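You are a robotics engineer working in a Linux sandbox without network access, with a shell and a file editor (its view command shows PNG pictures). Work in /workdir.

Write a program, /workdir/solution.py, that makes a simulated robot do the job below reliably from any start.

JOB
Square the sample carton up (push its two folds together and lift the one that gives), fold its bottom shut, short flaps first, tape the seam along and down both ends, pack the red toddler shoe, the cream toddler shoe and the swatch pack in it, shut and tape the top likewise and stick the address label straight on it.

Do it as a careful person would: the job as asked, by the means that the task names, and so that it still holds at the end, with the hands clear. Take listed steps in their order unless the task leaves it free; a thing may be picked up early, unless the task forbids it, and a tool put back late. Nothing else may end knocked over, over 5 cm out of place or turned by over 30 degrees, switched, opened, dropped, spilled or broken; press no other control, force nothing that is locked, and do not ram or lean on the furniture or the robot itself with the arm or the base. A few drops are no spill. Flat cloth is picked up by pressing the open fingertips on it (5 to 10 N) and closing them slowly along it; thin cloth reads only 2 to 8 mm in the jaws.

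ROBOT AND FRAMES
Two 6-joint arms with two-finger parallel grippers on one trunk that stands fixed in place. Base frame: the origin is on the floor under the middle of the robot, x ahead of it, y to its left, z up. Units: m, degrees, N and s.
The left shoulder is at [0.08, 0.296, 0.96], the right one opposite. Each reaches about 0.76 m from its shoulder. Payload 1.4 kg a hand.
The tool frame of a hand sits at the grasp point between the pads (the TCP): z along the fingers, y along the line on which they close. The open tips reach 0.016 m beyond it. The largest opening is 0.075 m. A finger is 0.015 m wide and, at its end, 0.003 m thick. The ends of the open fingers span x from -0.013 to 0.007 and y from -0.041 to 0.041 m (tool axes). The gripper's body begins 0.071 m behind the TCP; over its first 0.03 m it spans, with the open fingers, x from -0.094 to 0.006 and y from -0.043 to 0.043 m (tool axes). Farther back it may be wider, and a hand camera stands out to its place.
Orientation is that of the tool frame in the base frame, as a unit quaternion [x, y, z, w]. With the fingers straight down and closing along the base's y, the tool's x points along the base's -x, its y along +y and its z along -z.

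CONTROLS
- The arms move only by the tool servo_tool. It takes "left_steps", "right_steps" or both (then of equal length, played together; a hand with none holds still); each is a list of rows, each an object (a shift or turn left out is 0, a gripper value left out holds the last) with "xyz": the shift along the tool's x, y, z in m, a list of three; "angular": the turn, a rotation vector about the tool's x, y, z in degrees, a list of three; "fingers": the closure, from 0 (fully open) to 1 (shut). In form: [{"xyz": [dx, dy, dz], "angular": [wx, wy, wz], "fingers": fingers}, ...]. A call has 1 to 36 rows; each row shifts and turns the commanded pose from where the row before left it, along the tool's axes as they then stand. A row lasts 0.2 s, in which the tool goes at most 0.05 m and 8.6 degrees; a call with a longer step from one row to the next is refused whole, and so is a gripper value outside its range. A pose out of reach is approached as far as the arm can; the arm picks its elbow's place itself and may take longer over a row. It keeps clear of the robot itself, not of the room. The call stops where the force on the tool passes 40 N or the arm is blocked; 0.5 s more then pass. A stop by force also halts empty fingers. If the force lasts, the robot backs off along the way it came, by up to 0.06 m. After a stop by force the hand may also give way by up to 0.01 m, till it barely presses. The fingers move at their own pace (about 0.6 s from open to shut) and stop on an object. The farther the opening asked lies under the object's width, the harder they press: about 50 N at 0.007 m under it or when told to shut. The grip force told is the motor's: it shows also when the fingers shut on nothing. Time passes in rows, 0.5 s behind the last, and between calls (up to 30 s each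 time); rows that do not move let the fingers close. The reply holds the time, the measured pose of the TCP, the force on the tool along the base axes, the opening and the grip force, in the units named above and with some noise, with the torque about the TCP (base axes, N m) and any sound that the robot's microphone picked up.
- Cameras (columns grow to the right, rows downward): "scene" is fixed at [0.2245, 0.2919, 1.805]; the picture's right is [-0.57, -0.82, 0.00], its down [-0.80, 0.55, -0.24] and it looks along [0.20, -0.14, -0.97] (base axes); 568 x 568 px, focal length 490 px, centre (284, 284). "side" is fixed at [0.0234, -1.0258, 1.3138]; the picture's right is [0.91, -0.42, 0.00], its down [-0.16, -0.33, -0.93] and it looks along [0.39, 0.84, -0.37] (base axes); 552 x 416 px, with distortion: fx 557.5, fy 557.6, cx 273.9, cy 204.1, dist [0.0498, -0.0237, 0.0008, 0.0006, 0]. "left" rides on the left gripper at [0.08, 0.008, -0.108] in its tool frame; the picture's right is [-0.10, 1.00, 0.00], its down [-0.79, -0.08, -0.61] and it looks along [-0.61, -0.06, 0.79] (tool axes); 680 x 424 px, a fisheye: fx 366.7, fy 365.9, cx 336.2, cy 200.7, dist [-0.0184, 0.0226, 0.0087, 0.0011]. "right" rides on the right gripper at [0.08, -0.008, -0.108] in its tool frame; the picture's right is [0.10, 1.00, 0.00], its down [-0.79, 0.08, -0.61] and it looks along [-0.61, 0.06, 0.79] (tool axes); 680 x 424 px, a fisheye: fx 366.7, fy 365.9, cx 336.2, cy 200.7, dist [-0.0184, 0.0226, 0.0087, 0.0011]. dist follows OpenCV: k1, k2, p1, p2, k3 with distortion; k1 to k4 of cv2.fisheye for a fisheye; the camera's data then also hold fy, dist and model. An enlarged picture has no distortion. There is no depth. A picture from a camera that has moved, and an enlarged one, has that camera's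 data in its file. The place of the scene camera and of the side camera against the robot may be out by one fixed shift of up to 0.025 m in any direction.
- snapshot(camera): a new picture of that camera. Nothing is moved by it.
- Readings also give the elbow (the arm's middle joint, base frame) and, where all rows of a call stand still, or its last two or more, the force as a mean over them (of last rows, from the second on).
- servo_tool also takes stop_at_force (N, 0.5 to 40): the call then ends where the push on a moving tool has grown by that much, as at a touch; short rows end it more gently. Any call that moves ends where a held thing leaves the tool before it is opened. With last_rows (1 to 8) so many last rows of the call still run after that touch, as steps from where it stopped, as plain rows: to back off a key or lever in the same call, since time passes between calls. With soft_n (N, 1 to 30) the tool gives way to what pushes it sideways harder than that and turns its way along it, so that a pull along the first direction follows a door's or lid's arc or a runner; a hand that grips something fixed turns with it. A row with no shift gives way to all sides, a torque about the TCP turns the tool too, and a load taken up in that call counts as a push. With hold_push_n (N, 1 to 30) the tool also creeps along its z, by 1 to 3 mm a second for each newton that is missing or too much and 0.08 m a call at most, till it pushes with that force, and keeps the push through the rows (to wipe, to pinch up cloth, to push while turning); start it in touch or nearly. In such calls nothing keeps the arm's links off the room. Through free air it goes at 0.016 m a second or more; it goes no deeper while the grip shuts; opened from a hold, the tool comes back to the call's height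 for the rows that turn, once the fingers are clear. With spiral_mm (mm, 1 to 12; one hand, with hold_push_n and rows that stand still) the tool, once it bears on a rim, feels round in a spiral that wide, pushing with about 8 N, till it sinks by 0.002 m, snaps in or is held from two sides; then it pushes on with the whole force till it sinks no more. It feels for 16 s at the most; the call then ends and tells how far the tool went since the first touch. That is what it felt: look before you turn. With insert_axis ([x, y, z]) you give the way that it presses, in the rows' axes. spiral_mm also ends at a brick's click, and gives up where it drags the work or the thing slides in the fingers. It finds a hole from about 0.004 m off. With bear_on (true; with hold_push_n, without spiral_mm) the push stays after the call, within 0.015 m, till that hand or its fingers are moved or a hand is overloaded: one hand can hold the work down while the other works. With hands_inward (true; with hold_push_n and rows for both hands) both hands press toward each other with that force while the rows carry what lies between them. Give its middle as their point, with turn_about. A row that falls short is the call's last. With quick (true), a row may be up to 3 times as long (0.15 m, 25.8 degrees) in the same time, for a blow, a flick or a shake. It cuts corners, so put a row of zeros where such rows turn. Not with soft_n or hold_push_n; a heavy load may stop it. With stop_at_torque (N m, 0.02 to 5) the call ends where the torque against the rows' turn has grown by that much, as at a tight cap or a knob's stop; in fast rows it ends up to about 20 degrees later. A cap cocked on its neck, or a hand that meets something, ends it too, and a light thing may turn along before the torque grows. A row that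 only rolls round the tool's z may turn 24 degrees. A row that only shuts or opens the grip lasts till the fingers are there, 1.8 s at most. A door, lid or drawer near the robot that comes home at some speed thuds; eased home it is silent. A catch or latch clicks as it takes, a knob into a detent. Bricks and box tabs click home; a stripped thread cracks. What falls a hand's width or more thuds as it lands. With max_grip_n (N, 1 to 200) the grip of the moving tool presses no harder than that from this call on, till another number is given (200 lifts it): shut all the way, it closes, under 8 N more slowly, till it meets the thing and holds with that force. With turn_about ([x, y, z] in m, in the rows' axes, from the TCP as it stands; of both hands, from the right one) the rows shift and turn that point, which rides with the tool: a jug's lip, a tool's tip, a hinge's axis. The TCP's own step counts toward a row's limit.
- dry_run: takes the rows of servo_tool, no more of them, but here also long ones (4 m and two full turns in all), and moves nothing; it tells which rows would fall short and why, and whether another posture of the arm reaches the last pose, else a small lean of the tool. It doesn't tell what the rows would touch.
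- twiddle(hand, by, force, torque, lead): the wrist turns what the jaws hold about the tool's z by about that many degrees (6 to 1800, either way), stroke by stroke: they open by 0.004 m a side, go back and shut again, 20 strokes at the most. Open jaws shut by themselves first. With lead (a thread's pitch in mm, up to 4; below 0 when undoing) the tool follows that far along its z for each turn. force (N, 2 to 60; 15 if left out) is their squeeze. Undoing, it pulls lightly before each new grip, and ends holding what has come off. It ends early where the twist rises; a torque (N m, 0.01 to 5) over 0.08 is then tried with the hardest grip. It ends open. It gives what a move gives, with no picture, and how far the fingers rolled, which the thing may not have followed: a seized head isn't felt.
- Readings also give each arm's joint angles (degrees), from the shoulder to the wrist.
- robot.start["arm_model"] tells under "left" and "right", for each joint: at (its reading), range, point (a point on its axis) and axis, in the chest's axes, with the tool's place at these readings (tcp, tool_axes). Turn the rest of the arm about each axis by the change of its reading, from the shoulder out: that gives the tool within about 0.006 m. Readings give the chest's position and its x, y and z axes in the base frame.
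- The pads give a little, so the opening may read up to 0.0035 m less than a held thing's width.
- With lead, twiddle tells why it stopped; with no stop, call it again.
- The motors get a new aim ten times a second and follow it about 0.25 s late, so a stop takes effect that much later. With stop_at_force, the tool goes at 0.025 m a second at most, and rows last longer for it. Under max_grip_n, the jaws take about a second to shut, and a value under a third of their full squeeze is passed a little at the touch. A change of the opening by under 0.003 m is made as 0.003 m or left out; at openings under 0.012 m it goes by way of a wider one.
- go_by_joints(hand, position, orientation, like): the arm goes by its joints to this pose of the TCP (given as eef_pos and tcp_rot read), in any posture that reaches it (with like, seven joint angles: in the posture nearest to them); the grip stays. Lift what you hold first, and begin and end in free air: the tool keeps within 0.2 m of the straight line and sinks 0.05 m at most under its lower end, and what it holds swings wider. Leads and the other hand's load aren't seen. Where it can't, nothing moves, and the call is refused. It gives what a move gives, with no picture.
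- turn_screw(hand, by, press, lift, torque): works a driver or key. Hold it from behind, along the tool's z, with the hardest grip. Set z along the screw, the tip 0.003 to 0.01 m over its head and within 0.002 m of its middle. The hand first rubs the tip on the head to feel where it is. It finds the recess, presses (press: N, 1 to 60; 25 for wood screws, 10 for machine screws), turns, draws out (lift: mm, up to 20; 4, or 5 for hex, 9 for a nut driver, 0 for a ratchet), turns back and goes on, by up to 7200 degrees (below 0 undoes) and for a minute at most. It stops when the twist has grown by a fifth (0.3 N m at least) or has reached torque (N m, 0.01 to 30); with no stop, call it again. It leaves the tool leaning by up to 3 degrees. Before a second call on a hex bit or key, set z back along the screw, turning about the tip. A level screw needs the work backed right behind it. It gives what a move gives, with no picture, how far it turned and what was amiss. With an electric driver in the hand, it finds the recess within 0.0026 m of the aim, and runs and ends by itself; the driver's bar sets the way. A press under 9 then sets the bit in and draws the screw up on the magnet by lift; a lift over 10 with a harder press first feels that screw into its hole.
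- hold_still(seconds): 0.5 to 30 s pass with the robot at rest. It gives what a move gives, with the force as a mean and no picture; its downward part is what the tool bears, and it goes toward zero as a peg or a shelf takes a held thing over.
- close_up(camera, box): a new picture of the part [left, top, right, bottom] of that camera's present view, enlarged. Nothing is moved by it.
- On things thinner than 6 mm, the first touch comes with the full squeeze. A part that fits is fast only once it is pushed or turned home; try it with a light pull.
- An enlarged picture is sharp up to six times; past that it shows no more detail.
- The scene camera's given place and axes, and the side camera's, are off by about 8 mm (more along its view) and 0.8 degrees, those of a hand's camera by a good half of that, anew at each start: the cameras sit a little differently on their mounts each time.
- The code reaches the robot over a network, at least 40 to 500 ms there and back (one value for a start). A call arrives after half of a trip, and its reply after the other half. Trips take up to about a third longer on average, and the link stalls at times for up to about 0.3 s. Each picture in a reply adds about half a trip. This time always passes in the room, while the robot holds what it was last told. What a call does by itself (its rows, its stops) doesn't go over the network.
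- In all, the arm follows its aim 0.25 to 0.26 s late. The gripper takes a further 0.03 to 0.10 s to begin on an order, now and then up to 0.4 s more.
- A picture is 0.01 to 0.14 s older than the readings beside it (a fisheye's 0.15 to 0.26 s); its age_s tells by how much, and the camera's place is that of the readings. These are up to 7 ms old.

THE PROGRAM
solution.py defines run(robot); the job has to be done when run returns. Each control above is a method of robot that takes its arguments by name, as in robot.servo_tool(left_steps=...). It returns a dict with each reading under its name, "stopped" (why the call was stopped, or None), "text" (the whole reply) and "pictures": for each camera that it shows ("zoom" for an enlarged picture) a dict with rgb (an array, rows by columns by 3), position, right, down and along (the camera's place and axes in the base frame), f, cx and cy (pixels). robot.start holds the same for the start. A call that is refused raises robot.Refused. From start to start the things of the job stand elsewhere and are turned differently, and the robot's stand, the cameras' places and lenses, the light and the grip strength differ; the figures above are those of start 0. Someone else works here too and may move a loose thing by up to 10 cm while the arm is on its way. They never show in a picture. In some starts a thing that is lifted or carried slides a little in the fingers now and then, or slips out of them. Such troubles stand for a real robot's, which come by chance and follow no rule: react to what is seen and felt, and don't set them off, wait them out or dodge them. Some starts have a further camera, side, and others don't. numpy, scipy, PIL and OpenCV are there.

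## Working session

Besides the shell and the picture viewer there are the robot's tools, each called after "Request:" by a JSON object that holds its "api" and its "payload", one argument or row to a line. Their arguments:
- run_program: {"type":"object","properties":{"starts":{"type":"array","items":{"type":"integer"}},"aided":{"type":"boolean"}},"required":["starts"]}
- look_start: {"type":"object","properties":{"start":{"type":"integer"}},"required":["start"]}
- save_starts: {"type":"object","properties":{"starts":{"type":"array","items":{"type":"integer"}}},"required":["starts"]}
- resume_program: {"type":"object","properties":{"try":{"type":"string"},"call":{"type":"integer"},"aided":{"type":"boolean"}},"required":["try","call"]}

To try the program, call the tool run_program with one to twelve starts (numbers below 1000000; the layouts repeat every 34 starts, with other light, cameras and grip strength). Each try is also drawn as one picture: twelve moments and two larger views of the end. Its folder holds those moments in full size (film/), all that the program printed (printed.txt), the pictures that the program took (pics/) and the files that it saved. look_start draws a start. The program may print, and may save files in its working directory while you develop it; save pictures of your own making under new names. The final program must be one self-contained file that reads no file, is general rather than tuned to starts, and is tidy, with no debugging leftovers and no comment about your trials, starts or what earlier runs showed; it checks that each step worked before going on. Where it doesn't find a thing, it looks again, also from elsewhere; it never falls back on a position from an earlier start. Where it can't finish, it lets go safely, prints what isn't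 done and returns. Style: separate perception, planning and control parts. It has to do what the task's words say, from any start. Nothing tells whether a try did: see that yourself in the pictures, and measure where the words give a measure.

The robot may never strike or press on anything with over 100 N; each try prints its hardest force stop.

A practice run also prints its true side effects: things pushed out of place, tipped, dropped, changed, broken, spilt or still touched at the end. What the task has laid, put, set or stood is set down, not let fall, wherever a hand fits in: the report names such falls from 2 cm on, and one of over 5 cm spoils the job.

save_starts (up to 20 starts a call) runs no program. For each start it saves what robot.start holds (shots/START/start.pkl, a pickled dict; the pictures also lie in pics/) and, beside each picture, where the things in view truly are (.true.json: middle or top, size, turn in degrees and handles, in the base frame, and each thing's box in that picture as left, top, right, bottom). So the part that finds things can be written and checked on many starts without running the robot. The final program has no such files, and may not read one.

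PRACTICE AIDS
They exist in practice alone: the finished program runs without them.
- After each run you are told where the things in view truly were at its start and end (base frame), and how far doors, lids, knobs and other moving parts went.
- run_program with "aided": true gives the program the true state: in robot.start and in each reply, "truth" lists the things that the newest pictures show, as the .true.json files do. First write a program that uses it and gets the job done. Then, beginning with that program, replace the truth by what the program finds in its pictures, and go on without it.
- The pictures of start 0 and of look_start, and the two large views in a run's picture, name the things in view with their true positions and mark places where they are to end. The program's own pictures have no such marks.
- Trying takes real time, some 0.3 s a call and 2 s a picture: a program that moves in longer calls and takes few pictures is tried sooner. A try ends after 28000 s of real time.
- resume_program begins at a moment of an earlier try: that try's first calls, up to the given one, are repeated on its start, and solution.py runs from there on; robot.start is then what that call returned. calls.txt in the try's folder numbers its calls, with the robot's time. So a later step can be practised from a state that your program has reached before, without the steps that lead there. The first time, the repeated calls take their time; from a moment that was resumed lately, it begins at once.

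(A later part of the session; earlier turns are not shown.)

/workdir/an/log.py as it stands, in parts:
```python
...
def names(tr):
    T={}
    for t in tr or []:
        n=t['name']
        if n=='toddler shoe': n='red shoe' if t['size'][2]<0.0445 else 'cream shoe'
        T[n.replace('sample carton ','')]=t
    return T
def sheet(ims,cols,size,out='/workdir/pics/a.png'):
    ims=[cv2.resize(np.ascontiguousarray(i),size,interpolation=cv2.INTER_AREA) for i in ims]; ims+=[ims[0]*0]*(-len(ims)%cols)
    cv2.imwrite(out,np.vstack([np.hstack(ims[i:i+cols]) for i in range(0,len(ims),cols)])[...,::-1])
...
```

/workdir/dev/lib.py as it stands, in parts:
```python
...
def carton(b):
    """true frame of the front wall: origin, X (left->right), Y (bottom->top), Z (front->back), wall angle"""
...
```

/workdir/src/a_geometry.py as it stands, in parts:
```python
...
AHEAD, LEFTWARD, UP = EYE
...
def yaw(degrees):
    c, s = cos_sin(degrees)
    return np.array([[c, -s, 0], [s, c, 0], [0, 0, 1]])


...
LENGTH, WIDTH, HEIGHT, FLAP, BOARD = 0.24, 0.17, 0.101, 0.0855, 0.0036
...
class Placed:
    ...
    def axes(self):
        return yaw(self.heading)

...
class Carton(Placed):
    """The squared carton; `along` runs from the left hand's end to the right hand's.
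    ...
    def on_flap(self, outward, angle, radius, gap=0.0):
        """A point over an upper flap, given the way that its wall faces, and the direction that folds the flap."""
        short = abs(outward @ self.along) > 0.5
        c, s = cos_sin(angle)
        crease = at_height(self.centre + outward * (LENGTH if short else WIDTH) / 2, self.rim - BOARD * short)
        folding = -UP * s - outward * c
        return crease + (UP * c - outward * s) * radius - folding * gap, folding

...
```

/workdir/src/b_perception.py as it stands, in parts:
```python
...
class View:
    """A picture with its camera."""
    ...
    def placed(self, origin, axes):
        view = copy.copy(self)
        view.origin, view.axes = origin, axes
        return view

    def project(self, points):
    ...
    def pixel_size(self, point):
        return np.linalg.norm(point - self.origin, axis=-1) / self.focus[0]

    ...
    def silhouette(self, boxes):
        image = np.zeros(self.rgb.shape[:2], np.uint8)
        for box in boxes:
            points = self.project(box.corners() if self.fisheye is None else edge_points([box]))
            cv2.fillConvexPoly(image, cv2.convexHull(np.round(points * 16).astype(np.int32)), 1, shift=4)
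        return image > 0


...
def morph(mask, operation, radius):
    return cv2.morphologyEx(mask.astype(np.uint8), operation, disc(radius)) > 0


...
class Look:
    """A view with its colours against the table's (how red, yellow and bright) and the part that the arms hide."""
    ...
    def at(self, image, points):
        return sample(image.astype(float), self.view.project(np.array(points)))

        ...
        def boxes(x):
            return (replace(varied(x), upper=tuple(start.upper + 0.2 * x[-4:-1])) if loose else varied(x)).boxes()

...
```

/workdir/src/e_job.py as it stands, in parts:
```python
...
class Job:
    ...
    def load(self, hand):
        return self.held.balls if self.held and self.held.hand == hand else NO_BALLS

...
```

```bash
cd /workdir && cat dev/h.py; cat dev/xlabel.py; cat dev/x_short.py; ls runs/*/see.pkl | wc -l; ls runs/*/log.pkl | awk -F/ '{print substr($2,1,3)}' | uniq -c | tr '\n' ' '
```

```text
# ---------------- dev harness ----------------
import sys as _sys, pickle as _pk, time as _time, traceback as _tb, os as _os
np.set_printoptions(precision=3, suppress=True, linewidth=200)
_logf = None
_print = print
def _p(*a):
    _print(*a, file=_logf, flush=True)
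def _print2(*a):
    _p('!!', *a); _print(*a)
class _Rec:
    def __init__(s, robot, calls):
        s._r = robot; s.Refused = robot.Refused; s._f = open('log.pkl', 'wb'); s.calls = calls; s.start = robot.start; s.T = {}; s.fresh = set(); s.npic = 0; s.time = 0
        s._note(robot.start); _pk.dump(('start', {'call': calls}, s._code(robot.start)), s._f)
    def _note(s, r):
        s.time = r.get('time', s.time); s.fresh = set()
        for t in r.get('truth') or []:
            n = t['name']
            if n == 'toddler shoe': n = 'red shoe' if t['size'][2] < 0.0445 else 'cream shoe'
            n = n.replace('sample carton ', ''); s.T[n] = t; s.fresh.add(n)
    @staticmethod
    def _code(r): return {**r, 'pictures': {k: {**p, 'rgb': cv2.imencode('.png', np.asarray(p['rgb'], np.uint8))[1]} for k, p in r.get('pictures', {}).items()}}
    def __getattr__(s, name):
        def call(**kw):
            r = getattr(s._r, name)(**kw); s.calls += 1; s._note(r); _pk.dump((name, kw, s._code(r)), s._f); s._f.flush()
            if r.get('pictures'): _p('   pic', s.calls, name, kw['camera'])
            return r
        return call
def _true_carton(T, fresh):
    th = [abs(o - T[k]['now']) for k, o in (('right wall', 0), ('left wall', 0), ('back wall', 180)) if k in fresh]
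    def fit(t):
        c, s = cos_sin(t); u = np.array([c, 0, s]); n = np.array([-s, 0, c]); A = []; B = []
        mid = {'front': np.zeros(3), 'left': np.array([-.12, 0, .0018]) + .085 * u + .0018 * n, 'right': np.array([.12, 0, .0018]) + .085 * u - .0018 * n, 'back': .17 * u + [0, 0, .0036]}
        for k, m in mid.items():
            if k + ' wall' in fresh: A.append(m); B.append(T[k + ' wall']['centre'])
            for e, sg in (('bottom', -1), ('top', 1)):
                if f'{k} {e} flap' in fresh: A.append(m + LEFTWARD * sg * (.0505 if k in ('front', 'back') else .0468)); B.append(T[f'{k} {e} flap']['pivot'])
        if len(A) < 3 or np.linalg.svd(np.array(A) - np.mean(A, 0))[1][1] < .02: return None
        A = np.array(A); B = np.array(B); R, e = Rotation.align_vectors(B - B.mean(0), A - A.mean(0)); R = R.as_matrix()
        return e, B.mean(0) + R @ (.085 * u + [0, 0, .0018] - A.mean(0)), R, t
    return fit(th[0] if th else 90)
def _mm(v): return '[' + ' '.join('%d' % round(x * 1000) for x in v) + ']'
def _state(r):
    c = _true_carton(r.T, r.fresh); g = lambda k: '%d' % r.T[k]['now'] if k in r.fresh else '-'
    return ('c%s h%d t%d w%d ' % (_mm(c[1]), heading_of(c[2][:, 0]), math.degrees(math.asin(np.clip(c[2][2, 1], -1, 1))), c[3]) if c else '') + ' '.join(e[0] + ':' + ','.join(g(f'{k} {e} flap') for k in ('left', 'right', 'front', 'back')) for e in ('bottom', 'top'))
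_TRUE = {'gun': ('red tape gun', Gun, 0, 360), 'label': ('address label', Label, -90, 360), 'red shoe': ('red shoe', Shoe, 0, 180), 'cream shoe': ('cream shoe', Shoe, 0, 180), 'swatch pack': ('swatch pack', Swatch, 0, 180)}
def _held(r, job):
    k = job.held and _TRUE[job.held.name][0]
    if k not in r.fresh: return ''
    tcp, R = job.arms.pose(job.held.hand); t = r.T[k]
    return 'H%s' % _mm((t['centre'] - tcp) @ R) + (' y%d t%d' % (t['yaw'], t['tilt']) if job.held.name != 'gun' else '')
def _hook(r, job):
    G = globals(); move = Arms.move
    def move2(self, paths, *a, **k):
        f = _sys._getframe(1); tag = []
        while f and len(tag) < 3:
            if isinstance(f.f_locals.get('self'), Job) or f.f_code.co_name == 'settle': tag.append(f.f_code.co_name)
            ph = f.f_locals.get('phases') or getattr(f.f_locals.get('stroke'), 'phases', None)
            if isinstance(ph, dict):
                tag += [n.upper() for n, p in ph.items() if p is paths or n == f.f_locals.get('name')]; break
            f = f.f_back
        try: move(self, paths, *a, **k)
        finally:
            _p('%3d %4ds %-24s' % (r.calls, r.time, '.'.join(tag)), ' '.join('%s%s%s' % (h[0], _mm(self.lag(h)), 'f%d' % np.linalg.norm(self.aim[h].push) if self.aim[h].push.any() else '') for h in paths), _state(r), _held(r, job), ' '.join(w for w in self.heard.replace(',', ' ').split() if w.isalpha()))
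    Arms.move = move2
    grip = Arms.grip
    def grip2(self, hand, opening, *a):
        if SHOTS and not opening: r.snapshot(camera=hand)
        if SHOTS and opening and job.held: r.snapshot(camera=hand)
        grip(self, hand, opening, *a); tcp, R = self.pose(hand)
        n = min((n for n in r.T if n in [v[0] for v in _TRUE.values()]), key=lambda n: np.linalg.norm(tcp - r.T[n]['centre']), default=None)
        _p('%3d grip %s %.3f -> %.4f' % (r.calls, hand, opening, self.opening(hand)), n and (n, n in r.fresh, 'in tool', _mm((r.T[n]['centre'] - tcp) @ R), 'at', _mm(r.T[n]['centre']), r.T[n]['yaw'], r.T[n]['tilt']))
    Arms.grip = grip2
    def diff(tag, f, t, per):
        bad = f is None or t is not None and (np.linalg.norm((f.centre - t.centre)[:2]) > .014 or abs(wrap(f.heading - t.heading, per)) > 8)
        _p('   SEE', tag, 'NONE' if f is None else '%s %.1f' % (_mm(f.centre[:2]), f.heading), 'err %s %.1f' % (_mm((f.centre - t.centre)[:2]), wrap(f.heading - t.heading, per)) if f and t else '', 'shear %.0f' % f.shear if getattr(f, 'shear', 0) else '', 'BAD' * bool(bad and f))
        return bad
    li = Look.__init__; seef = open('see.pkl', 'wb')
    def li2(self, view, white, balls=()): li(self, view, white, balls); self.args = white, balls, r.calls
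    Look.__init__ = li2
    def rec(name, look, args, f, t):
        d = lambda o: o and (type(o).__name__, vars(o))
        _pk.dump((name, look.view.origin, look.view.axes, *look.args, [d(a) for a in args], d(f), d(t)), seef); seef.flush()
    def finder(name, fn):
        def find(look):
            f = fn(look); k, C, o, per = _TRUE[name]; t = C(np.array(r.T[k]['centre']), r.T[k]['yaw'] + o) if k in r.T else None
            rec(name, look, (), f, t)
            if name == 'gun' and (f and f.cant or k in r.fresh and r.T[k]['tilt']): _p('   CANT', f and f.cant, 'true', k in r.fresh and (r.T[k]['tilt'], r.T[k]['centre'], r.T[k]['yaw'], r.T[k]['handles'][0][2]))
            if t and not f and not (look.view.shows(look.view.project(t.centre)) and look.at(look.hidden, [t.centre])[0] < .5): return f
            return t if diff(name, f, t, per) and HELP and t else f
        return find
    for n in FINDERS: FINDERS[n] = finder(n, FINDERS[n])
    fc = G['find_carton']
    def fc2(look, e, *a, **k):
        t0 = _time.process_time(); f = fc(look, e, *a, **k); c = _true_carton(r.T, r.fresh)
        a = (e, *a); e = f or e; t = c and replace(e, centre=c[1], heading=e.heading + wrap(heading_of(c[2][:, 0]) - e.heading, 180))
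        rec('carton', look, a, f, t); free = look.hidden[look.view.silhouette(e.boxes())].mean() < .05
        return t if diff('carton %.1fs' % (_time.process_time() - t0), f, t, 180) and HELP and t and (f or free) else f
    G['find_carton'] = fc2
    fl = G['find_label_on_carton']; ib = G['is_background']
    def fl2(look, e, *a):
        f, c = fl(look, e, *a); k = r.T['address label']; t = Label(np.array(k['centre']), k['yaw'] - 90); rec('label over', look, (e,), f, t); tc = _true_carton(r.T, set(r.T))
        diff('label over %s z%d t%d dh %s true dh %.1f' % (_mm((t.centre - c.centre)[:2] @ c.axes[:2, :2]), (t.centre[2] - c.top) * 1000, k['tilt'], f and round(f.heading - c.heading, 1), wrap(t.heading - heading_of(tc[2][:, 0]), 180)), f, t, 180); return f, c
    G['find_label_on_carton'] = fl2
    fh = G['find_held_gun']
    def fh2(look, m, a):
        d, s = fh(look, m, a); _p('   HELD droop %.1f slide %.1f' % (d, s @ a[:, 2] * 1000)); _pk.dump(('held', look.view.origin, look.view.axes, *look.args, m, a, vars(job.carton)), seef); seef.flush(); return d, s
    G['find_held_gun'] = fh2
    def ib2(views):
        a, b = (cv2.getRectSubPix(v.rgb, (15, 9), v.project(p).tolist()).mean((0, 1)) + 4 for v, p in views); _p('   BG', views[0][0].project(views[0][1]).round(), (b / a).round(2)); return ib(views)
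    G['is_background'] = ib2
    take = Job.lift
    def take2(self, *a):
        take(self, *a)
        if SHOTS: r.snapshot(camera=self.held.hand)
    Job.lift = take2
    ready = Job.ready
    def ready2(self, plan):
        s = ready(self, plan); _p('   PLAN strain %.2f' % s.strain); return s
    Job.ready = ready2
    fr = G['find_route']
    def fr2(*a):
        t0 = _time.process_time(); w = fr(*a)
        if w[1] > .002: _p('   ROUTE', a[0], 'fails by %.3f %.1fs' % (w[1], _time.process_time() - t0))
        return w
    G['find_route'] = fr2
    solve = Calibration.solve
    def solve2(self):
        a = solve(self); c = _true_carton(r.T, r.fresh); _p('   CAL %.2f' % a, _mm(self.scene_error[0]), {h: (o.round(1), _mm(s)) for h, (o, s) in self.arm_error.items()}, c and _mm((self.flat.centre - c[1])[:2])); return a
    Calibration.solve = solve2
_CLASSES = {n: c for n, c in list(globals().items()) if isinstance(c, type) and c.__module__ == __name__}
def _blank_job():
    G = globals(); A, E = Arms, Eyes; G['Arms'] = G['Eyes'] = lambda r: None
    j = Job(None); G['Arms'], G['Eyes'] = A, E; return j
def run(robot):
    global _logf
    _logf = open('trace.txt', 'w'); r = _Rec(robot, int(RES[1]) if RES else 0); first = 0
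    class P(_pk.Pickler):
        def persistent_id(s, o): return 'robot' if o is r else o.__name__ if isinstance(o, type) and _CLASSES.get(o.__name__) is o else None
    class U(_pk.Unpickler):
        def persistent_load(s, i): return r if i == 'robot' else _CLASSES[i]
    if RES: first, job, r.T = U(open(f'/workdir/runs/{RES[0]}/ck{RES[1]}.pkl', 'rb')).load()
    else: job = Job(r)
    for k in ('carton', 'station'):
        c = getattr(job, k)
        if isinstance(c, Carton) and len(c.upper) == 2: setattr(job, k, replace(c, upper=c.upper + c.upper[1:], lower=c.lower + c.lower[1:]))
    for k, v in vars(Job(r) if not RES else _blank_job()).items(): vars(job).setdefault(k, v)
    vars(job.roller_trim).setdefault('offsets', ROLLER_SWAYS); vars(job.grasp_trim).setdefault('offsets', GRASP_SWAYS)
    globals()['TRIES'] = TRIES if RETRY else 1; globals()['print'] = _print2; _hook(r, job); t0 = _time.time()
    for i, (name, step) in list(enumerate(job.steps()))[first:STOP]:
        job.arms.reading = {k: v for k, v in job.arms.reading.items() if k != 'pictures'}; job.eyes.scene.rgb = job.eyes.scene.rgb[..., :0]
        P(open(f'ck{r.calls}.pkl', 'wb')).dump((i, job, r.T)); _p(f'=== {i} {name} (call {r.calls}, real {_time.time() - t0:.0f}s)')
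        try: step()
        except Exception as e:
            _p(_tb.format_exc()[-900:] if not isinstance(e, Trouble) else 'TROUBLE %s' % e); print('FAILED', i, name, repr(e)[:200]); r.snapshot(camera='scene'); return
    print('done', r.time)
def run(robot):
    b=part8(robot); c,X,Y=b.box; L=b.T['address label']; out=rz(L['yaw'])@[0,-1,0]; g=np.array(L['centre'])+out*.043
    at=b.at['right']=np.array([-.003,0,.012]); R=pinch_rot(out,30,15,1)
    def go(tag,*w,look=0,**kw):
        b.move(right=[tip(*x,at=at) for x in w],**kw); b.show(tag,['right'])
        if look: b.zoom('side',tipat(b,'right'),look)
        L=b.T['address label']; print('      ','address label' in b.fresh,L['centre'],L['yaw'],L['tilt'],L['foot_top_z'])
    b.move(left=(np.array([.36,.25,.95]),DOWN),joint=True)
    go('pre',(g+out*.05+UP*.12,R,.6),joint=True); go('near',(g+out*.04,R,.6)); go('in',(g,R,.6),v=.008,look=.1)
    go('shut',(g,R,.8),(g,R,.9),(g,R,1),(g,R,1),look=.1,free=False)
    go('up',(g+UP*.015+out*.01,R),v=.005,look=.1,free=False)
    go('up',(g+UP*.04+out*.03,R),v=.005,look=.1,free=False)
    go('up',(g+UP*.17+out*.03,R),v=.015,look=.12)
    R2=rz(60)@R; p=np.array([.37,-.14,.932])
    go('over',(p+UP*.05,R2),look=.12)
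    go('down',(p+UP*.003,R2),(p+UP*.003,R2,1,-UP*3),v=.005,free=False,look=.1)
    L=b.T['address label']; m=np.array(L['centre']); m[2]=.93; b.at['left']=END; Rl=frame([.1,-.5,-1],x=[0,1,0])
    def lgo(tag,*w,look=0,**kw):
        b.move(left=[tip(x[0],Rl,1,x[1]) for x in w],**kw); b.show(tag,['left'])
        if look: b.zoom('side',m,look)
        L=b.T['address label']; print('      ','address label' in b.fresh,L['centre'],L['yaw'],L['tilt'],L['foot_top_z'])
    O=UP*0; e=m+[.004,.01,0]
    lgo('over',(e+UP*.04+[0,.1,0],O),(e+UP*.03,O))
    lgo('p0',(e+UP*.002,O),v=.005,free=False)
    lgo('p3',(e,-UP*3),free=False)
    lgo('p6',(e,-UP*6),free=False,look=.1)
    go('open',(p+UP*.008,R2,.85,UP*0),(p+UP*.008,R2,.85),free=False)
    for d in (.01,.02,.035,.05): go('out',(p+UP*.008-unit(R2[:,2]*[1,1,0])*d,R2,.85),v=.005,free=False,look=.1*(d in(.02,.05)))
    lgo('up',(e,O),(e+UP*.03,O),v=.005,free=False,look=.1)
    b.zoom('scene',c,.15)
def run(robot):
    job=Job(robot); arms=job.arms
    D=hand_axes(Placed(ZERO,-90),'left')
    job.travel({'left':Aim(np.array([.3,.33,.86]),D),'right':Aim(np.array([.3,-.42,.86]),D)})
    arms.move({'left':[Aim(np.array([.3,.33,.742]),D)],'right':[Aim(np.array([.3,-.42,.742]),D)]},.01)
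    def go(l,r):
        R=robot.servo_tool(left_steps=[{'xyz':(D.T@v).tolist()} for v in np.array(l,float)],right_steps=[{'xyz':(D.T@v).tolist()} for v in np.array(r,float)])
        print(R['left_eef_pos'],R['right_eef_pos'],[t for t in R['text'].splitlines() if 'reach' in t or 'stop' in t])
    go([[0,0,-.005]]*6,[[0,0,-.005]]*6)
    go([[-.01,0,0]]*20,[[0,0,.001]]*20)
    go([[0.005,0,.02]]*5,[[0,0,.02]]*5)
205
      1 013       1 014       1 015       1 016       1 017       3 018       1 019       1 020       1 021       1 022       1 023       1 024       1 025       1 026       1 027       1 028       1 029       1 030       1 031       1 032       1 033       1 034       1 035       4 036       3 037       4 038       6 039       1 040       1 041       1 042       1 043       1 044       1 045       1 046       1 047       1 048       1 049       1 050      10 051       8 055       8 056       4 057       1 058       8 059      10 060       1 061      11 062      12 064       8 065       5 066       6 068       1 069       1 070      12 072       6 073       1 074      12 075       1 076       2 077       5 082       3 085       1 087       1 088       1 089       9 090       1 091      10 092       3 094       1 095       1 096      12 097       8 104       1 105       1 106       1 107      12 108       1 109       1 111 
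```

```bash
cd /workdir/an && cat > sf1.py <<'EOF'
"""looks of standing cartons with upright long flaps, with the true short flap angles"""
from pl import *
import glob,pickle
from multiprocessing import Pool
def sees(run):
    out=[]
    with open(f'/workdir/runs/{run}/see.pkl','rb') as f:
        while True:
            try: out.append(pickle.load(f))
            except Exception: return out
def one(run):
    S=[s for s in sees(run) if s[0]=='carton' and s[7] and s[7][0]=='Carton']
    S=[s for s in S if not s[7][1]['lying'] and len(s[7][1]['upper'])==3 and not any(s[7][1]['upper'][1:])]
    if not S: return []
    L=load(run); first=L[0][1]['call']; out=[]
    for i,(name,o,ax,white,balls,call,args,f,t) in enumerate(S):
        c=Carton(**f[1]); nxt=S[i+1][7][1]['upper'][0] if i+1<len(S) else 0
        if not c.upper[0] and not nxt: continue
        e=L[call-first]; T=names(e[2].get('truth')); ang=[]
        for way in (-1,1):
            p=c.on_flap(way*c.along,0,0)[0]
            k=[v for n,v in T.items() if 'flap' in n and np.linalg.norm(np.array(v['pivot'])-p)<.04]
            ang.append(k[0]['now'] if k else None)
        out.append((run,call,dict(list(e[2]['pictures'].values())[0]),o,ax,white,balls,f[1],ang))
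    return out
if __name__=='__main__':
    R=[d.split('/')[3] for d in sorted(glob.glob('/workdir/runs/*/see.pkl')) if int(d.split('/')[3][:3])>=60]
    D=sum(Pool(2).map(one,R),[]); pickle.dump(D,open('/tmp/sf.pkl','wb')); print(len(D))
    import collections
    G=collections.defaultdict(list)
    for d in D: G[(round(d[7]['upper'][0]),d[7]['lower'][0])].append(d[8])
    for k,v in G.items(): print(k,len(v),[np.percentile([a[i] for a in v if a[i] is not None],(0,5,50,95,100)) for i in (0,1)])
EOF
time python3 sf1.py
```

```text
652
(0, 0) 135 [array([-1.1,  0. , -0. ,  0.3,  1. ]), array([-0.5, -0. ,  0. ,  0.3, 46.6])]
(48, 0) 199 [array([42.7 , 46.45, 49.9 , 52.2 , 53.1 ]), array([22.7 , 45.86, 48.5 , 50.3 , 51.5 ])]
(91, 0) 142 [array([ 86.8,  90.6,  95.1, 100.6, 104.9]), array([ 92.9,  95.2,  99. , 103.2, 105.8])]
(0, 90) 86 [array([-1.5 , -1.08,  1.3 ,  1.4 ,  1.4 ]), array([-1.5, -1.5, -0.5,  0. ,  3.3])]
(66, 90) 90 [array([65.3 , 66.77, 69.1 , 69.92, 70.8 ]), array([63.7 , 64.95, 67.8 , 69.65, 71.2 ])]
real	0m10.795s
user	0m14.027s
sys	0m3.791s
```

```bash
cd /workdir/an && cat > sf2.py <<'EOF'
from pl import *
import pickle
from multiprocessing import Pool
D=pickle.load(open('/tmp/sf.pkl','rb'))
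def mk(d):
    run,call,p,o,ax,white,balls,c,ang=d; p=dict(p); p['rgb']=cv2.imdecode(p['rgb'],1)
    c=Carton(**c); exp=66 if c.lower[0] else 91
    return Look(View(p).placed(o,ax),white,balls),replace(c,upper=(exp,0,0))
def feats(look,carton,outward):
    side=yaw(carton.shear)@carton.across
    spread=np.linspace(-0.4,0.4,17)[:,None]*side*WIDTH
    def line(angle,radius,out=0): return carton.on_flap(outward,angle,radius)[0]+spread+outward*out
    a=carton.upper[0]
    vis=look.at(look.hidden,line(a,FLAP))<.5
    if vis.sum()<8: return None
    L=np.log(look.bright)
    prof=np.array([look.at(L,line(a,FLAP,o))[vis] for o in np.arange(-.008,.0121,.001)])
    dif=prof[4:]-prof[:-4]
    f1=np.median(dif,1).max(); f1a=np.median(np.abs(dif),1).max()
    face=np.array([look.at(L,line(a,r))[vis] for r in np.linspace(.012,.068,8)])
    step=np.median(np.ptp(face,axis=0)); br=np.median(face)
    brown=np.mean([look.at(look.brown,line(a,r))[vis] for r in np.linspace(.012,.068,8)])
    return f1,f1a,step,br,brown
def one(i):
    d=D[i]
    if round(d[7]['upper'][0])==48: return []
    look,c=mk(d)
    return [(i,w,c.lower[0],d[8][w],feats(look,c,(2*w-1)*c.along)) for w in (0,1) if d[8][w] is not None]
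if __name__=='__main__':
    F=sum(Pool(2).map(one,range(len(D))),[]); pickle.dump(F,open('/tmp/sf2.pkl','wb'))
    for low in (0,90):
        for w in (0,1):
            for pos in (1,0):
                G=[f for f in F if f[1]==w and f[2]==low and (f[3]>55)==pos]; A=np.array([g[4] for g in G if g[4]])
                print('top' if low else 'bottom','LR'[w],'down' if pos else 'UP  ',len(G),'hidden',len(G)-len(A))
                for k,n in enumerate(('edge','edgeabs','step','bright','brown')): print('     %8s'%n,np.percentile(A[:,k],(0,2,10,50,90,98,100)).round(2))
EOF
time python3 sf2.py
```

```text
bottom L down 101 hidden 0
         edge [-0.01 -0.01 -0.    0.04  0.42  2.09  2.21]
      edgeabs [0.06 0.07 0.15 0.28 0.47 2.09 2.21]
         step [0.04 0.05 0.1  0.36 1.18 1.39 1.51]
       bright [-1.73 -1.68 -1.45 -0.81 -0.71 -0.6  -0.59]
        brown [0.23 0.29 0.44 0.86 1.   1.   1.  ]
bottom L UP   104 hidden 3
         edge [-0.03 -0.02  0.    0.01  0.02  0.03  0.04]
      edgeabs [0.01 0.01 0.01 0.02 0.04 0.06 0.16]
         step [0.07 0.11 0.17 0.78 1.27 1.33 1.43]
       bright [-1.77 -1.61 -1.41 -0.66 -0.42 -0.39 -0.32]
        brown [0.   0.1  0.17 0.32 0.66 0.71 0.75]
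bottom R down 141 hidden 0
         edge [-0.    0.    0.22  1.93  2.45  2.89  3.13]
      edgeabs [0.03 0.12 0.28 1.93 2.45 2.89 3.13]
         step [0.05 0.06 0.07 0.16 0.24 1.04 1.29]
       bright [-1.42 -0.93 -0.88 -0.75 -0.64 -0.58 -0.57]
        brown [0.44 0.66 1.   1.   1.   1.   1.  ]
bottom R UP   135 hidden 0
         edge [-0.06 -0.05 -0.04  0.    0.13  0.16  0.18]
      edgeabs [0.01 0.01 0.02 0.06 1.16 1.27 1.35]
         step [0.11 0.15 0.2  1.13 1.53 1.64 2.17]
       bright [-2.36 -2.28 -2.11 -1.88 -0.91 -0.37 -0.37]
        brown [0.08 0.15 0.33 0.73 0.99 0.99 1.  ]
top L down 59 hidden 0
         edge [0.1  0.18 0.44 0.58 0.95 1.34 2.09]
      edgeabs [0.35 0.41 0.44 0.6  0.95 1.34 2.09]
         step [0.05 0.11 0.16 0.47 1.27 1.34 1.44]
       bright [-1.68 -1.67 -1.59 -0.92 -0.82 -0.78 -0.78]
        brown [0.28 0.31 0.42 0.79 1.   1.   1.  ]
top L UP   27 hidden 0
         edge [-0.01  0.    0.02  0.04  0.21  0.36  0.48]
      edgeabs [0.04 0.04 0.05 0.07 0.22 0.36 0.48]
         step [0.31 0.31 0.36 0.96 1.4  1.69 1.89]
       bright [-1.69 -1.66 -1.52 -1.17 -1.04 -1.   -0.97]
        brown [0.58 0.64 0.7  0.77 0.84 0.85 0.85]
top R down 71 hidden 0
         edge [0.52 0.58 1.21 2.19 2.64 2.89 3.09]
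      edgeabs [0.52 0.58 1.21 2.19 2.64 2.89 3.09]
         step [0.04 0.04 0.06 0.11 0.17 1.09 1.34]
       bright [-1.5  -0.8  -0.74 -0.64 -0.53 -0.46 -0.39]
        brown [0.4  0.77 1.   1.   1.   1.   1.  ]
top R UP   79 hidden 0
         edge [-0.08 -0.04 -0.02  0.03  0.06  0.15  0.24]
      edgeabs [0.05 0.05 0.07 0.09 0.23 0.97 1.23]
         step [0.29 0.62 0.8  1.27 1.44 1.57 1.59]
       bright [-2.33 -2.29 -2.23 -1.93 -1.57 -1.43 -1.23]
        brown [0.61 0.65 0.77 0.88 0.96 0.99 0.99]
real	0m9.690s
user	0m14.696s
sys	0m3.154s
```

```bash
cd /workdir/an && cat > sf3.py <<'EOF'
from sf2 import *
from log import sheet
F=pickle.load(open('/tmp/sf2.pkl','rb'))
def im(i,tag=''):
    look,c=mk(D[i]); a=look.view.rgb.copy()
    for w in (-1,1):
        for p in look.view.project(c.on_flap(w*c.along,c.upper[0],FLAP)[0]+np.linspace(-0.4,0.4,5)[:,None]*c.across*WIDTH): cv2.circle(a,tuple(p.round().astype(int).tolist()),2,(0,255,0),-1)
    m=look.view.project(c.middle+UP*.06).astype(int); r=int(.19/look.view.pixel_size(c.middle)); a=cv2.getRectSubPix(a,(2*r,2*r),tuple(m.tolist()))
    a=cv2.resize(a,(400,400),interpolation=cv2.INTER_AREA); cv2.putText(a,f'{D[i][0][:3]} {D[i][0][9:]} {tag}',(4,16),0,.5,(255,255,0),1); return a
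if __name__=='__main__':
    ims=[]
    for low,w,pos,key in ((0,0,1,1),(0,1,1,1),(90,0,1,0),(0,0,0,1),(90,0,0,0),(0,1,0,0)):
        G=sorted([f for f in F if f[1]==w and f[2]==low and (f[3]>55)==pos and f[4]],key=lambda f:f[4][key]*(1 if pos else -1))
        ims+=[im(g[0],'LR'[w]+' %.2f'%g[4][key]) for g in (G[0],G[len(G)//3])]
    sheet(ims,4,(400,400))
EOF
python3 sf3.py
```

```text
(no output)
```

View /workdir/pics/a.png

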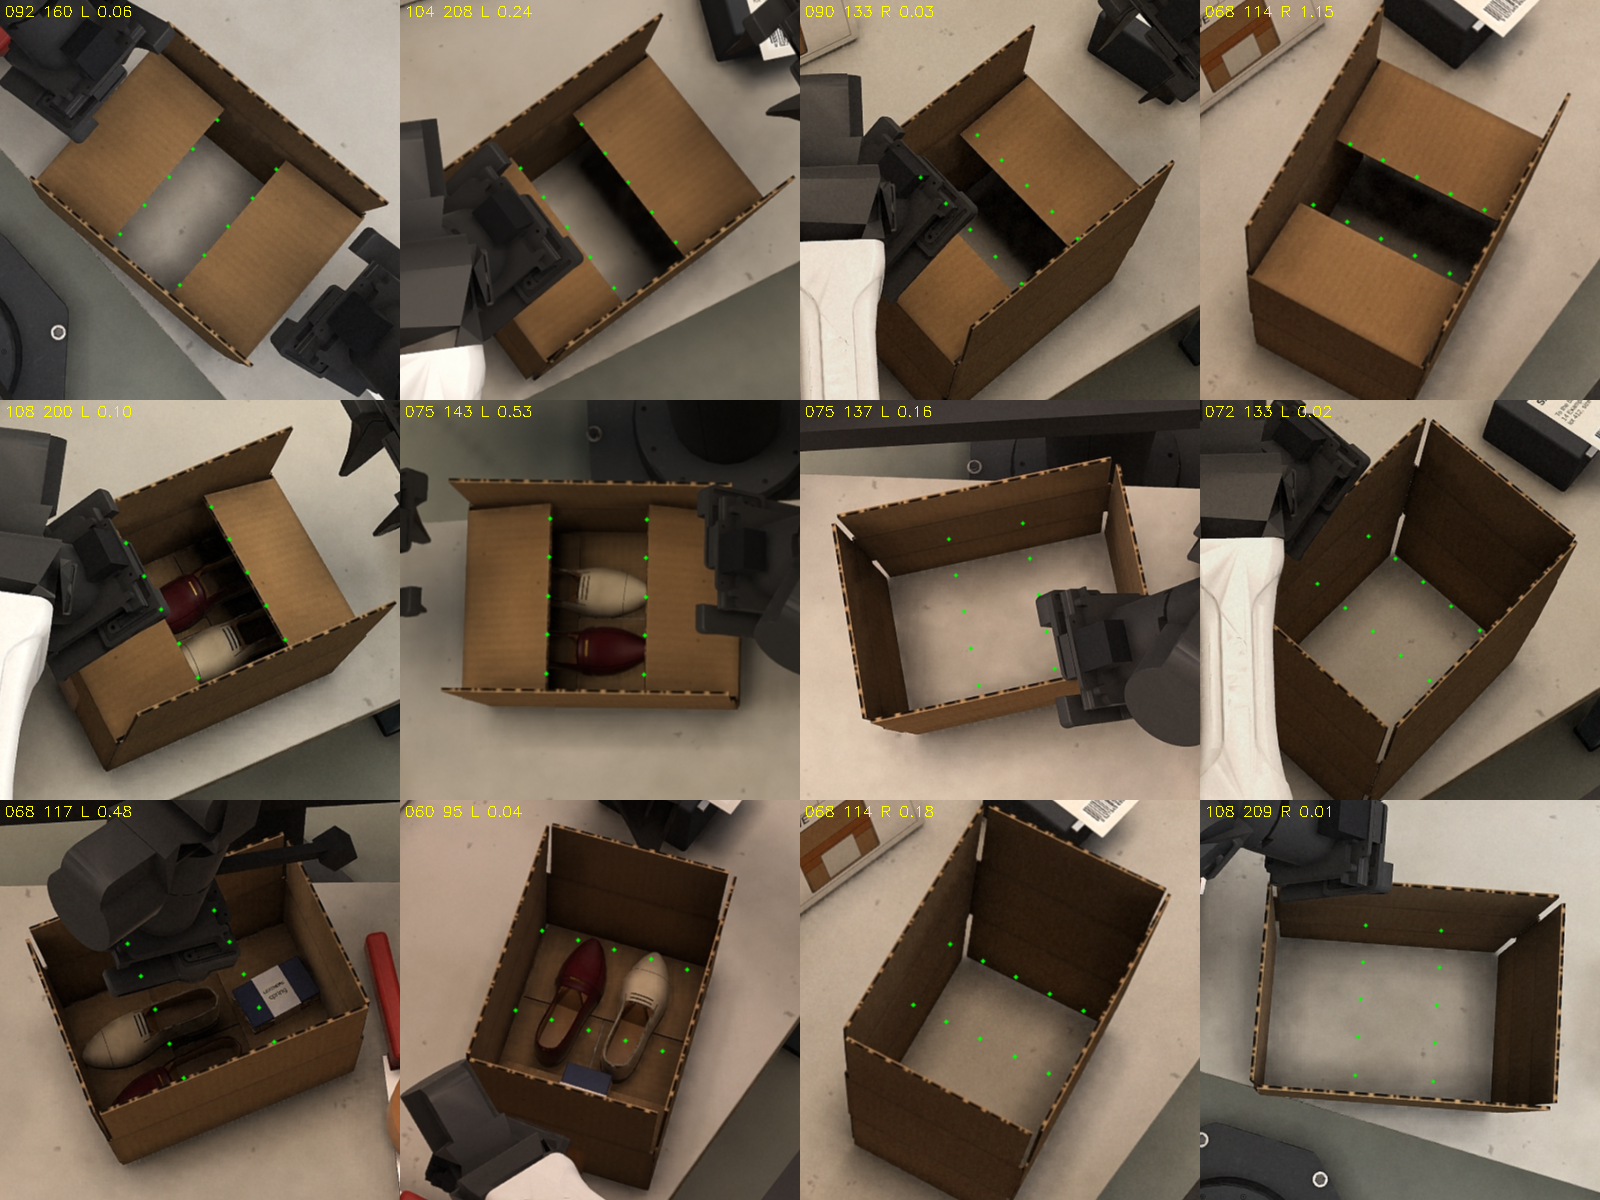

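```bash
cd /workdir/an && cat > sf4.py <<'EOF'
from sf2 import *
import sf2
def feats(look,carton,outward):
    spread=np.linspace(-0.42,0.42,15)[:,None]*(yaw(carton.shear)@carton.across)*WIDTH
    long=[b for b in carton.boxes() if b.centre[2]>carton.top and abs(b.axes[:,0]@carton.along)>.5]
    hid=look.hidden|morph(look.view.silhouette(long),cv2.MORPH_DILATE,.003/look.pixel)
    pts=np.vstack([carton.on_flap(outward,carton.upper[0],r)[0]+spread for r in np.linspace(.03,.068,6)])
    pts=pts[look.at(hid,pts)<.5]
    if len(pts)<20: return None
    b=look.at(look.bright,pts); br=look.at(look.card,pts)>.5
    even=np.abs(np.log(b/np.median(b)))<.15
    return len(pts),br.mean(),np.median(b),(br&even).mean(),(br&even&(b>.28)).mean()
sf2.feats=feats
if __name__=='__main__':
    F=sum(Pool(2).map(one,range(len(D))),[]); pickle.dump(F,open('/tmp/sf2.pkl','wb'))
    for low in (0,90):
        for w in (0,1):
            for pos in (1,0):
                G=[f for f in F if f[1]==w and f[2]==low and (f[3]>55)==pos]; A=np.array([g[4] for g in G if g[4]])
                print('top' if low else 'bottom','LR'[w],'down' if pos else 'UP  ',len(G),'hidden',len(G)-len(A))
                for k,n in enumerate(('n','card','bright','even','all')): print('     %8s'%n,np.percentile(A[:,k],(0,2,10,50,90,98,100)).round(2))
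EOF
python3 sf4.py
```

```text
bottom L down 101 hidden 0
            n [27. 32. 40. 79. 90. 90. 90.]
         card [0.47 0.62 0.81 0.99 1.   1.   1.  ]
       bright [0.26 0.41 0.43 0.48 0.52 0.55 0.55]
         even [0.   0.45 0.74 0.87 0.93 1.   1.  ]
          all [0.   0.45 0.74 0.87 0.93 1.   1.  ]
bottom L UP   104 hidden 3
            n [40. 60. 72. 84. 90. 90. 90.]
         card [0.   0.   0.   0.   0.12 0.34 0.36]
       bright [0.14 0.16 0.23 0.58 0.68 0.72 0.73]
         even [0.   0.   0.   0.   0.02 0.28 0.32]
          all [0.   0.   0.   0.   0.   0.01 0.03]
bottom R down 141 hidden 0
            n [39.  51.4 76.  84.  90.  90.  90. ]
         card [0.86 0.93 1.   1.   1.   1.   1.  ]
       bright [0.39 0.41 0.43 0.49 0.53 0.56 0.56]
         even [0.77 0.81 0.87 0.91 0.96 1.   1.  ]
          all [0.77 0.81 0.87 0.91 0.96 1.   1.  ]
bottom R UP   135 hidden 0
            n [56.   65.04 78.   90.   90.   90.   90.  ]
         card [0.   0.   0.   0.   0.04 0.19 0.22]
       bright [0.09 0.1  0.12 0.16 0.49 0.69 0.72]
         even [0.   0.   0.   0.   0.   0.   0.02]
          all [0. 0. 0. 0. 0. 0. 0.]
top L down 59 hidden 0
            n [32.   33.16 41.4  83.   90.   90.   90.  ]
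         card [0.69 0.71 0.77 0.97 1.   1.   1.  ]
       bright [0.37 0.39 0.4  0.43 0.46 0.48 0.49]
         even [0.55 0.56 0.63 0.88 0.95 0.98 1.  ]
          all [0.55 0.56 0.63 0.88 0.95 0.98 1.  ]
top L UP   27 hidden 0
            n [66.   74.84 84.   90.   90.   90.   90.  ]
         card [0.09 0.22 0.48 0.62 0.69 0.71 0.71]
       bright [0.16 0.17 0.26 0.33 0.36 0.39 0.4 ]
         even [0.   0.02 0.17 0.33 0.54 0.58 0.59]
          all [0.   0.   0.05 0.33 0.54 0.58 0.59]
top R down 71 hidden 0
            n [48.  78.4 83.  90.  90.  90.  90. ]
         card [0.83 0.91 1.   1.   1.   1.   1.  ]
       bright [0.46 0.47 0.5  0.54 0.59 0.63 0.67]
         even [0.77 0.79 0.86 0.92 0.98 1.   1.  ]
          all [0.77 0.79 0.86 0.92 0.98 1.   1.  ]
top R UP   79 hidden 0
            n [73.   81.56 84.   90.   90.   90.   90.  ]
         card [0.   0.   0.04 0.3  0.57 0.66 0.81]
       bright [0.09 0.09 0.1  0.16 0.23 0.28 0.29]
         even [0.   0.   0.   0.   0.27 0.38 0.6 ]
          all [0.   0.   0.   0.   0.   0.26 0.39]
```

```bash
cd /workdir/an && cat > sf5.py <<'EOF'
from sf2 import *
import sf2
def feats(look,carton,outward):
    spread=np.linspace(-0.42,0.42,21)[:,None,None]*carton.across*WIDTH
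    long=[b for b in carton.boxes() if b.centre[2]>carton.top and abs(b.axes[:,0]@carton.along)>.5]
    hid=look.hidden|look.view.silhouette(long)
    lines=spread+[carton.on_flap(outward,carton.upper[0],r)[0] for r in (*np.linspace(.025,FLAP-.014,6),FLAP+.014)]
    lines=lines[(look.at(hid,lines)<.5).all(1)]
    if len(lines)<6: return None
    b=np.log(look.at(look.bright,lines)); card=look.at(look.card,lines)>.5
    plain=card[:,:-1].all(1)&(np.ptp(b[:,:-1],axis=1)<.2)
    ends=~card[:,-1]|(b[:,-1]<b[:,-2]-.25)
    return len(lines),plain.mean(),ends.mean(),(plain&ends).mean()
sf2.feats=feats
if __name__=='__main__':
    print(FLAP)
    F=sum(Pool(2).map(one,range(len(D))),[]); pickle.dump(F,open('/tmp/sf2.pkl','wb'))
    for low in (0,90):
        for w in (0,1):
            for pos in (1,0):
                G=[f for f in F if f[1]==w and f[2]==low and (f[3]>55)==pos]; A=np.array([g[4] for g in G if g[4]])
                print('top' if low else 'bottom','LR'[w],'down' if pos else 'UP  ',len(G),'hidden',len(G)-len(A))
                for k,n in enumerate(('n','plain','ends','both')): print('     %8s'%n,np.percentile(A[:,k],(0,2,10,50,90,98,100)).round(2))
EOF
python3 sf5.py
```

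```text
0.0855
bottom L down 101 hidden 6
            n [ 6.  6.  7. 18. 21. 21. 21.]
        plain [0.   0.32 0.54 0.95 1.   1.   1.  ]
         ends [0.95 1.   1.   1.   1.   1.   1.  ]
         both [0.   0.32 0.54 0.95 1.   1.   1.  ]
bottom L UP   104 hidden 3
            n [ 9. 11. 14. 20. 21. 21. 21.]
        plain [0.   0.   0.   0.   0.   0.05 0.1 ]
         ends [0.68 0.78 0.86 1.   1.   1.   1.  ]
         both [0.   0.   0.   0.   0.   0.   0.05]
bottom R down 141 hidden 2
            n [ 7.   14.32 18.   21.   21.   21.   21.  ]
        plain [0.28 0.44 0.8  1.   1.   1.   1.  ]
         ends [0.   0.95 1.   1.   1.   1.   1.  ]
         both [0.   0.44 0.8  1.   1.   1.   1.  ]
bottom R UP   135 hidden 0
            n [ 9.   13.68 18.   21.   21.   21.   21.  ]
        plain [0. 0. 0. 0. 0. 0. 0.]
         ends [0.61 0.76 0.86 1.   1.   1.   1.  ]
         both [0. 0. 0. 0. 0. 0. 0.]
top L down 59 hidden 9
            n [ 6.  6.  7. 18. 21. 21. 21.]
        plain [0.46 0.5  0.55 0.86 1.   1.   1.  ]
         ends [0.55 0.57 0.75 1.   1.   1.   1.  ]
         both [0.27 0.37 0.43 0.81 1.   1.   1.  ]
top L UP   27 hidden 0
            n [10.   14.68 19.6  21.   21.   21.   21.  ]
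        plain [0.   0.   0.   0.05 0.26 0.4  0.48]
         ends [0.29 0.29 0.33 0.43 0.74 0.8  0.81]
         both [0.   0.   0.   0.   0.07 0.24 0.24]
top R down 71 hidden 1
            n [10.  18.  18.9 21.  21.  21.  21. ]
        plain [0.7  0.77 0.95 1.   1.   1.   1.  ]
         ends [0.86 0.95 1.   1.   1.   1.   1.  ]
         both [0.7  0.77 0.9  1.   1.   1.   1.  ]
top R UP   79 hidden 0
            n [11. 18. 19. 21. 21. 21. 21.]
        plain [0.   0.   0.   0.   0.05 0.2  0.33]
         ends [0.19 0.29 0.33 0.48 0.67 0.8  1.  ]
         both [0.   0.   0.   0.   0.   0.07 0.11]
```

```bash
cd /workdir && cat dev/x182.py; cat an/ed.py; cat runs/112_start239/printed.txt; grep -n "close_up\|hold_still" runs/112_start239/calls.txt | sed -n '/^3[4-9][0-9]/p;/^40/p' | cut -d: -f2 | tr '\n' ';'; cat an/pc.py; cd an; cat > sf6.py <<'EOF'
from sf3 import *
G=sorted([f for f in F if f[3]>55 and f[4]],key=lambda f:f[4][3])[:12]
sheet([im(g[0],'LR'[g[1]]+' n%d %.2f %.2f %.2f'%g[4]) for g in G],4,(400,400))
EOF
python3 sf6.py
```

```text
def run(robot):
    global _logf
    _logf = open('trace.txt', 'w'); r = _Rec(robot, 0)
    class U(_pk.Unpickler):
        def persistent_load(s, i): return r if i == 'robot' else _CLASSES[i]
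    first, job, _T = U(open(f'/workdir/runs/{RES[0]}/ck{RES[1]}.pkl', 'rb')).load()
    a = job.arms; a.reading = robot.start
    for h in SIDE: a.aim[h] = Aim(ZERO, EYE, a.opening(h), at=OUTER_CORNER); a._restart(h)
    globals()['print'] = _print2; _hook(r, job); _p('=== 9 x')
    job.carton = replace(job.carton.moved(-0.04, 0.05), heading=-68.4); job.let_go(); job.see_carton(job.carton)
    for i, (name, step) in list(enumerate(job.steps()))[9:13]:
        _p('===', i, name); step()
import glob
def ed(part,*pairs):
    f=glob.glob(f'/workdir/src/{part}_*.py')[0] if len(part)==1 else '/workdir/'+part; s=open(f).read()
    for a,b in zip(pairs[::2],pairs[1::2]):
        if isinstance(a,tuple):
            assert s.count(a[0])==1,(s.count(a[0]),a[0]); i=s.index(a[0]); j=s.index(a[1],i+1) if a[1] else len(s); s=s[:i]+b+s[j:]
        else:
            assert s.count(a)==1,(s.count(a),a); s=s.replace(a,b)
    open(f,'w').write(s)
Trying again: a flap does not go down.
Trying again: a flap does not go down.
Trying again: a flap does not go down.
Trying again: a flap does not go down.
Trying again: a flap does not go down.
Trying again: a flap does not go down.
Trying again: a flap does not go down.
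Stopped: a flap does not go down. Not done: fold the long top flaps, tape the top, stick the label on, press the label down.
341 931.2 s close_up;347 950.1 s hold_still;361 978.8 s close_up;363 987.2 s close_up;368 1016.7 s hold_still;371 1021.2 s close_up;373 1029.3 s close_up;381 1054.2 s close_up;383 1061.4 s close_up;385 1066.8 s close_up;392 1096.0 s close_up;393 1096.8 s close_up;394 1097.1 s close_up;396 1101.3 s close_up;402 1126.5 s close_up;403 1127.7 s close_up;404 1128.0 s close_up;406 1132.2 s close_up;"""pc.py RUN picnum before after -> the calls round a picture"""
import sys,glob,os
r,n,a,b=sys.argv[1],*map(int,sys.argv[2:5])
P=sorted({int(os.path.basename(f).split('_')[0]) for f in glob.glob(f'/workdir/runs/{r}/pics/*.png')})[1:]
L=open(f'/workdir/runs/{r}/calls.txt').read().splitlines(); C=[i for i,l in enumerate(L) if 'close_up' in l or 'snapshot' in l]
m=dict(zip(C,P)); i=C[P.index(n)]
print(' | '.join(L[k].replace('servo_tool','').replace(' s ','s')+(' pic%d'%m[k] if k in m else '') for k in range(i-a,min(i+b+1,len(L)))))
```

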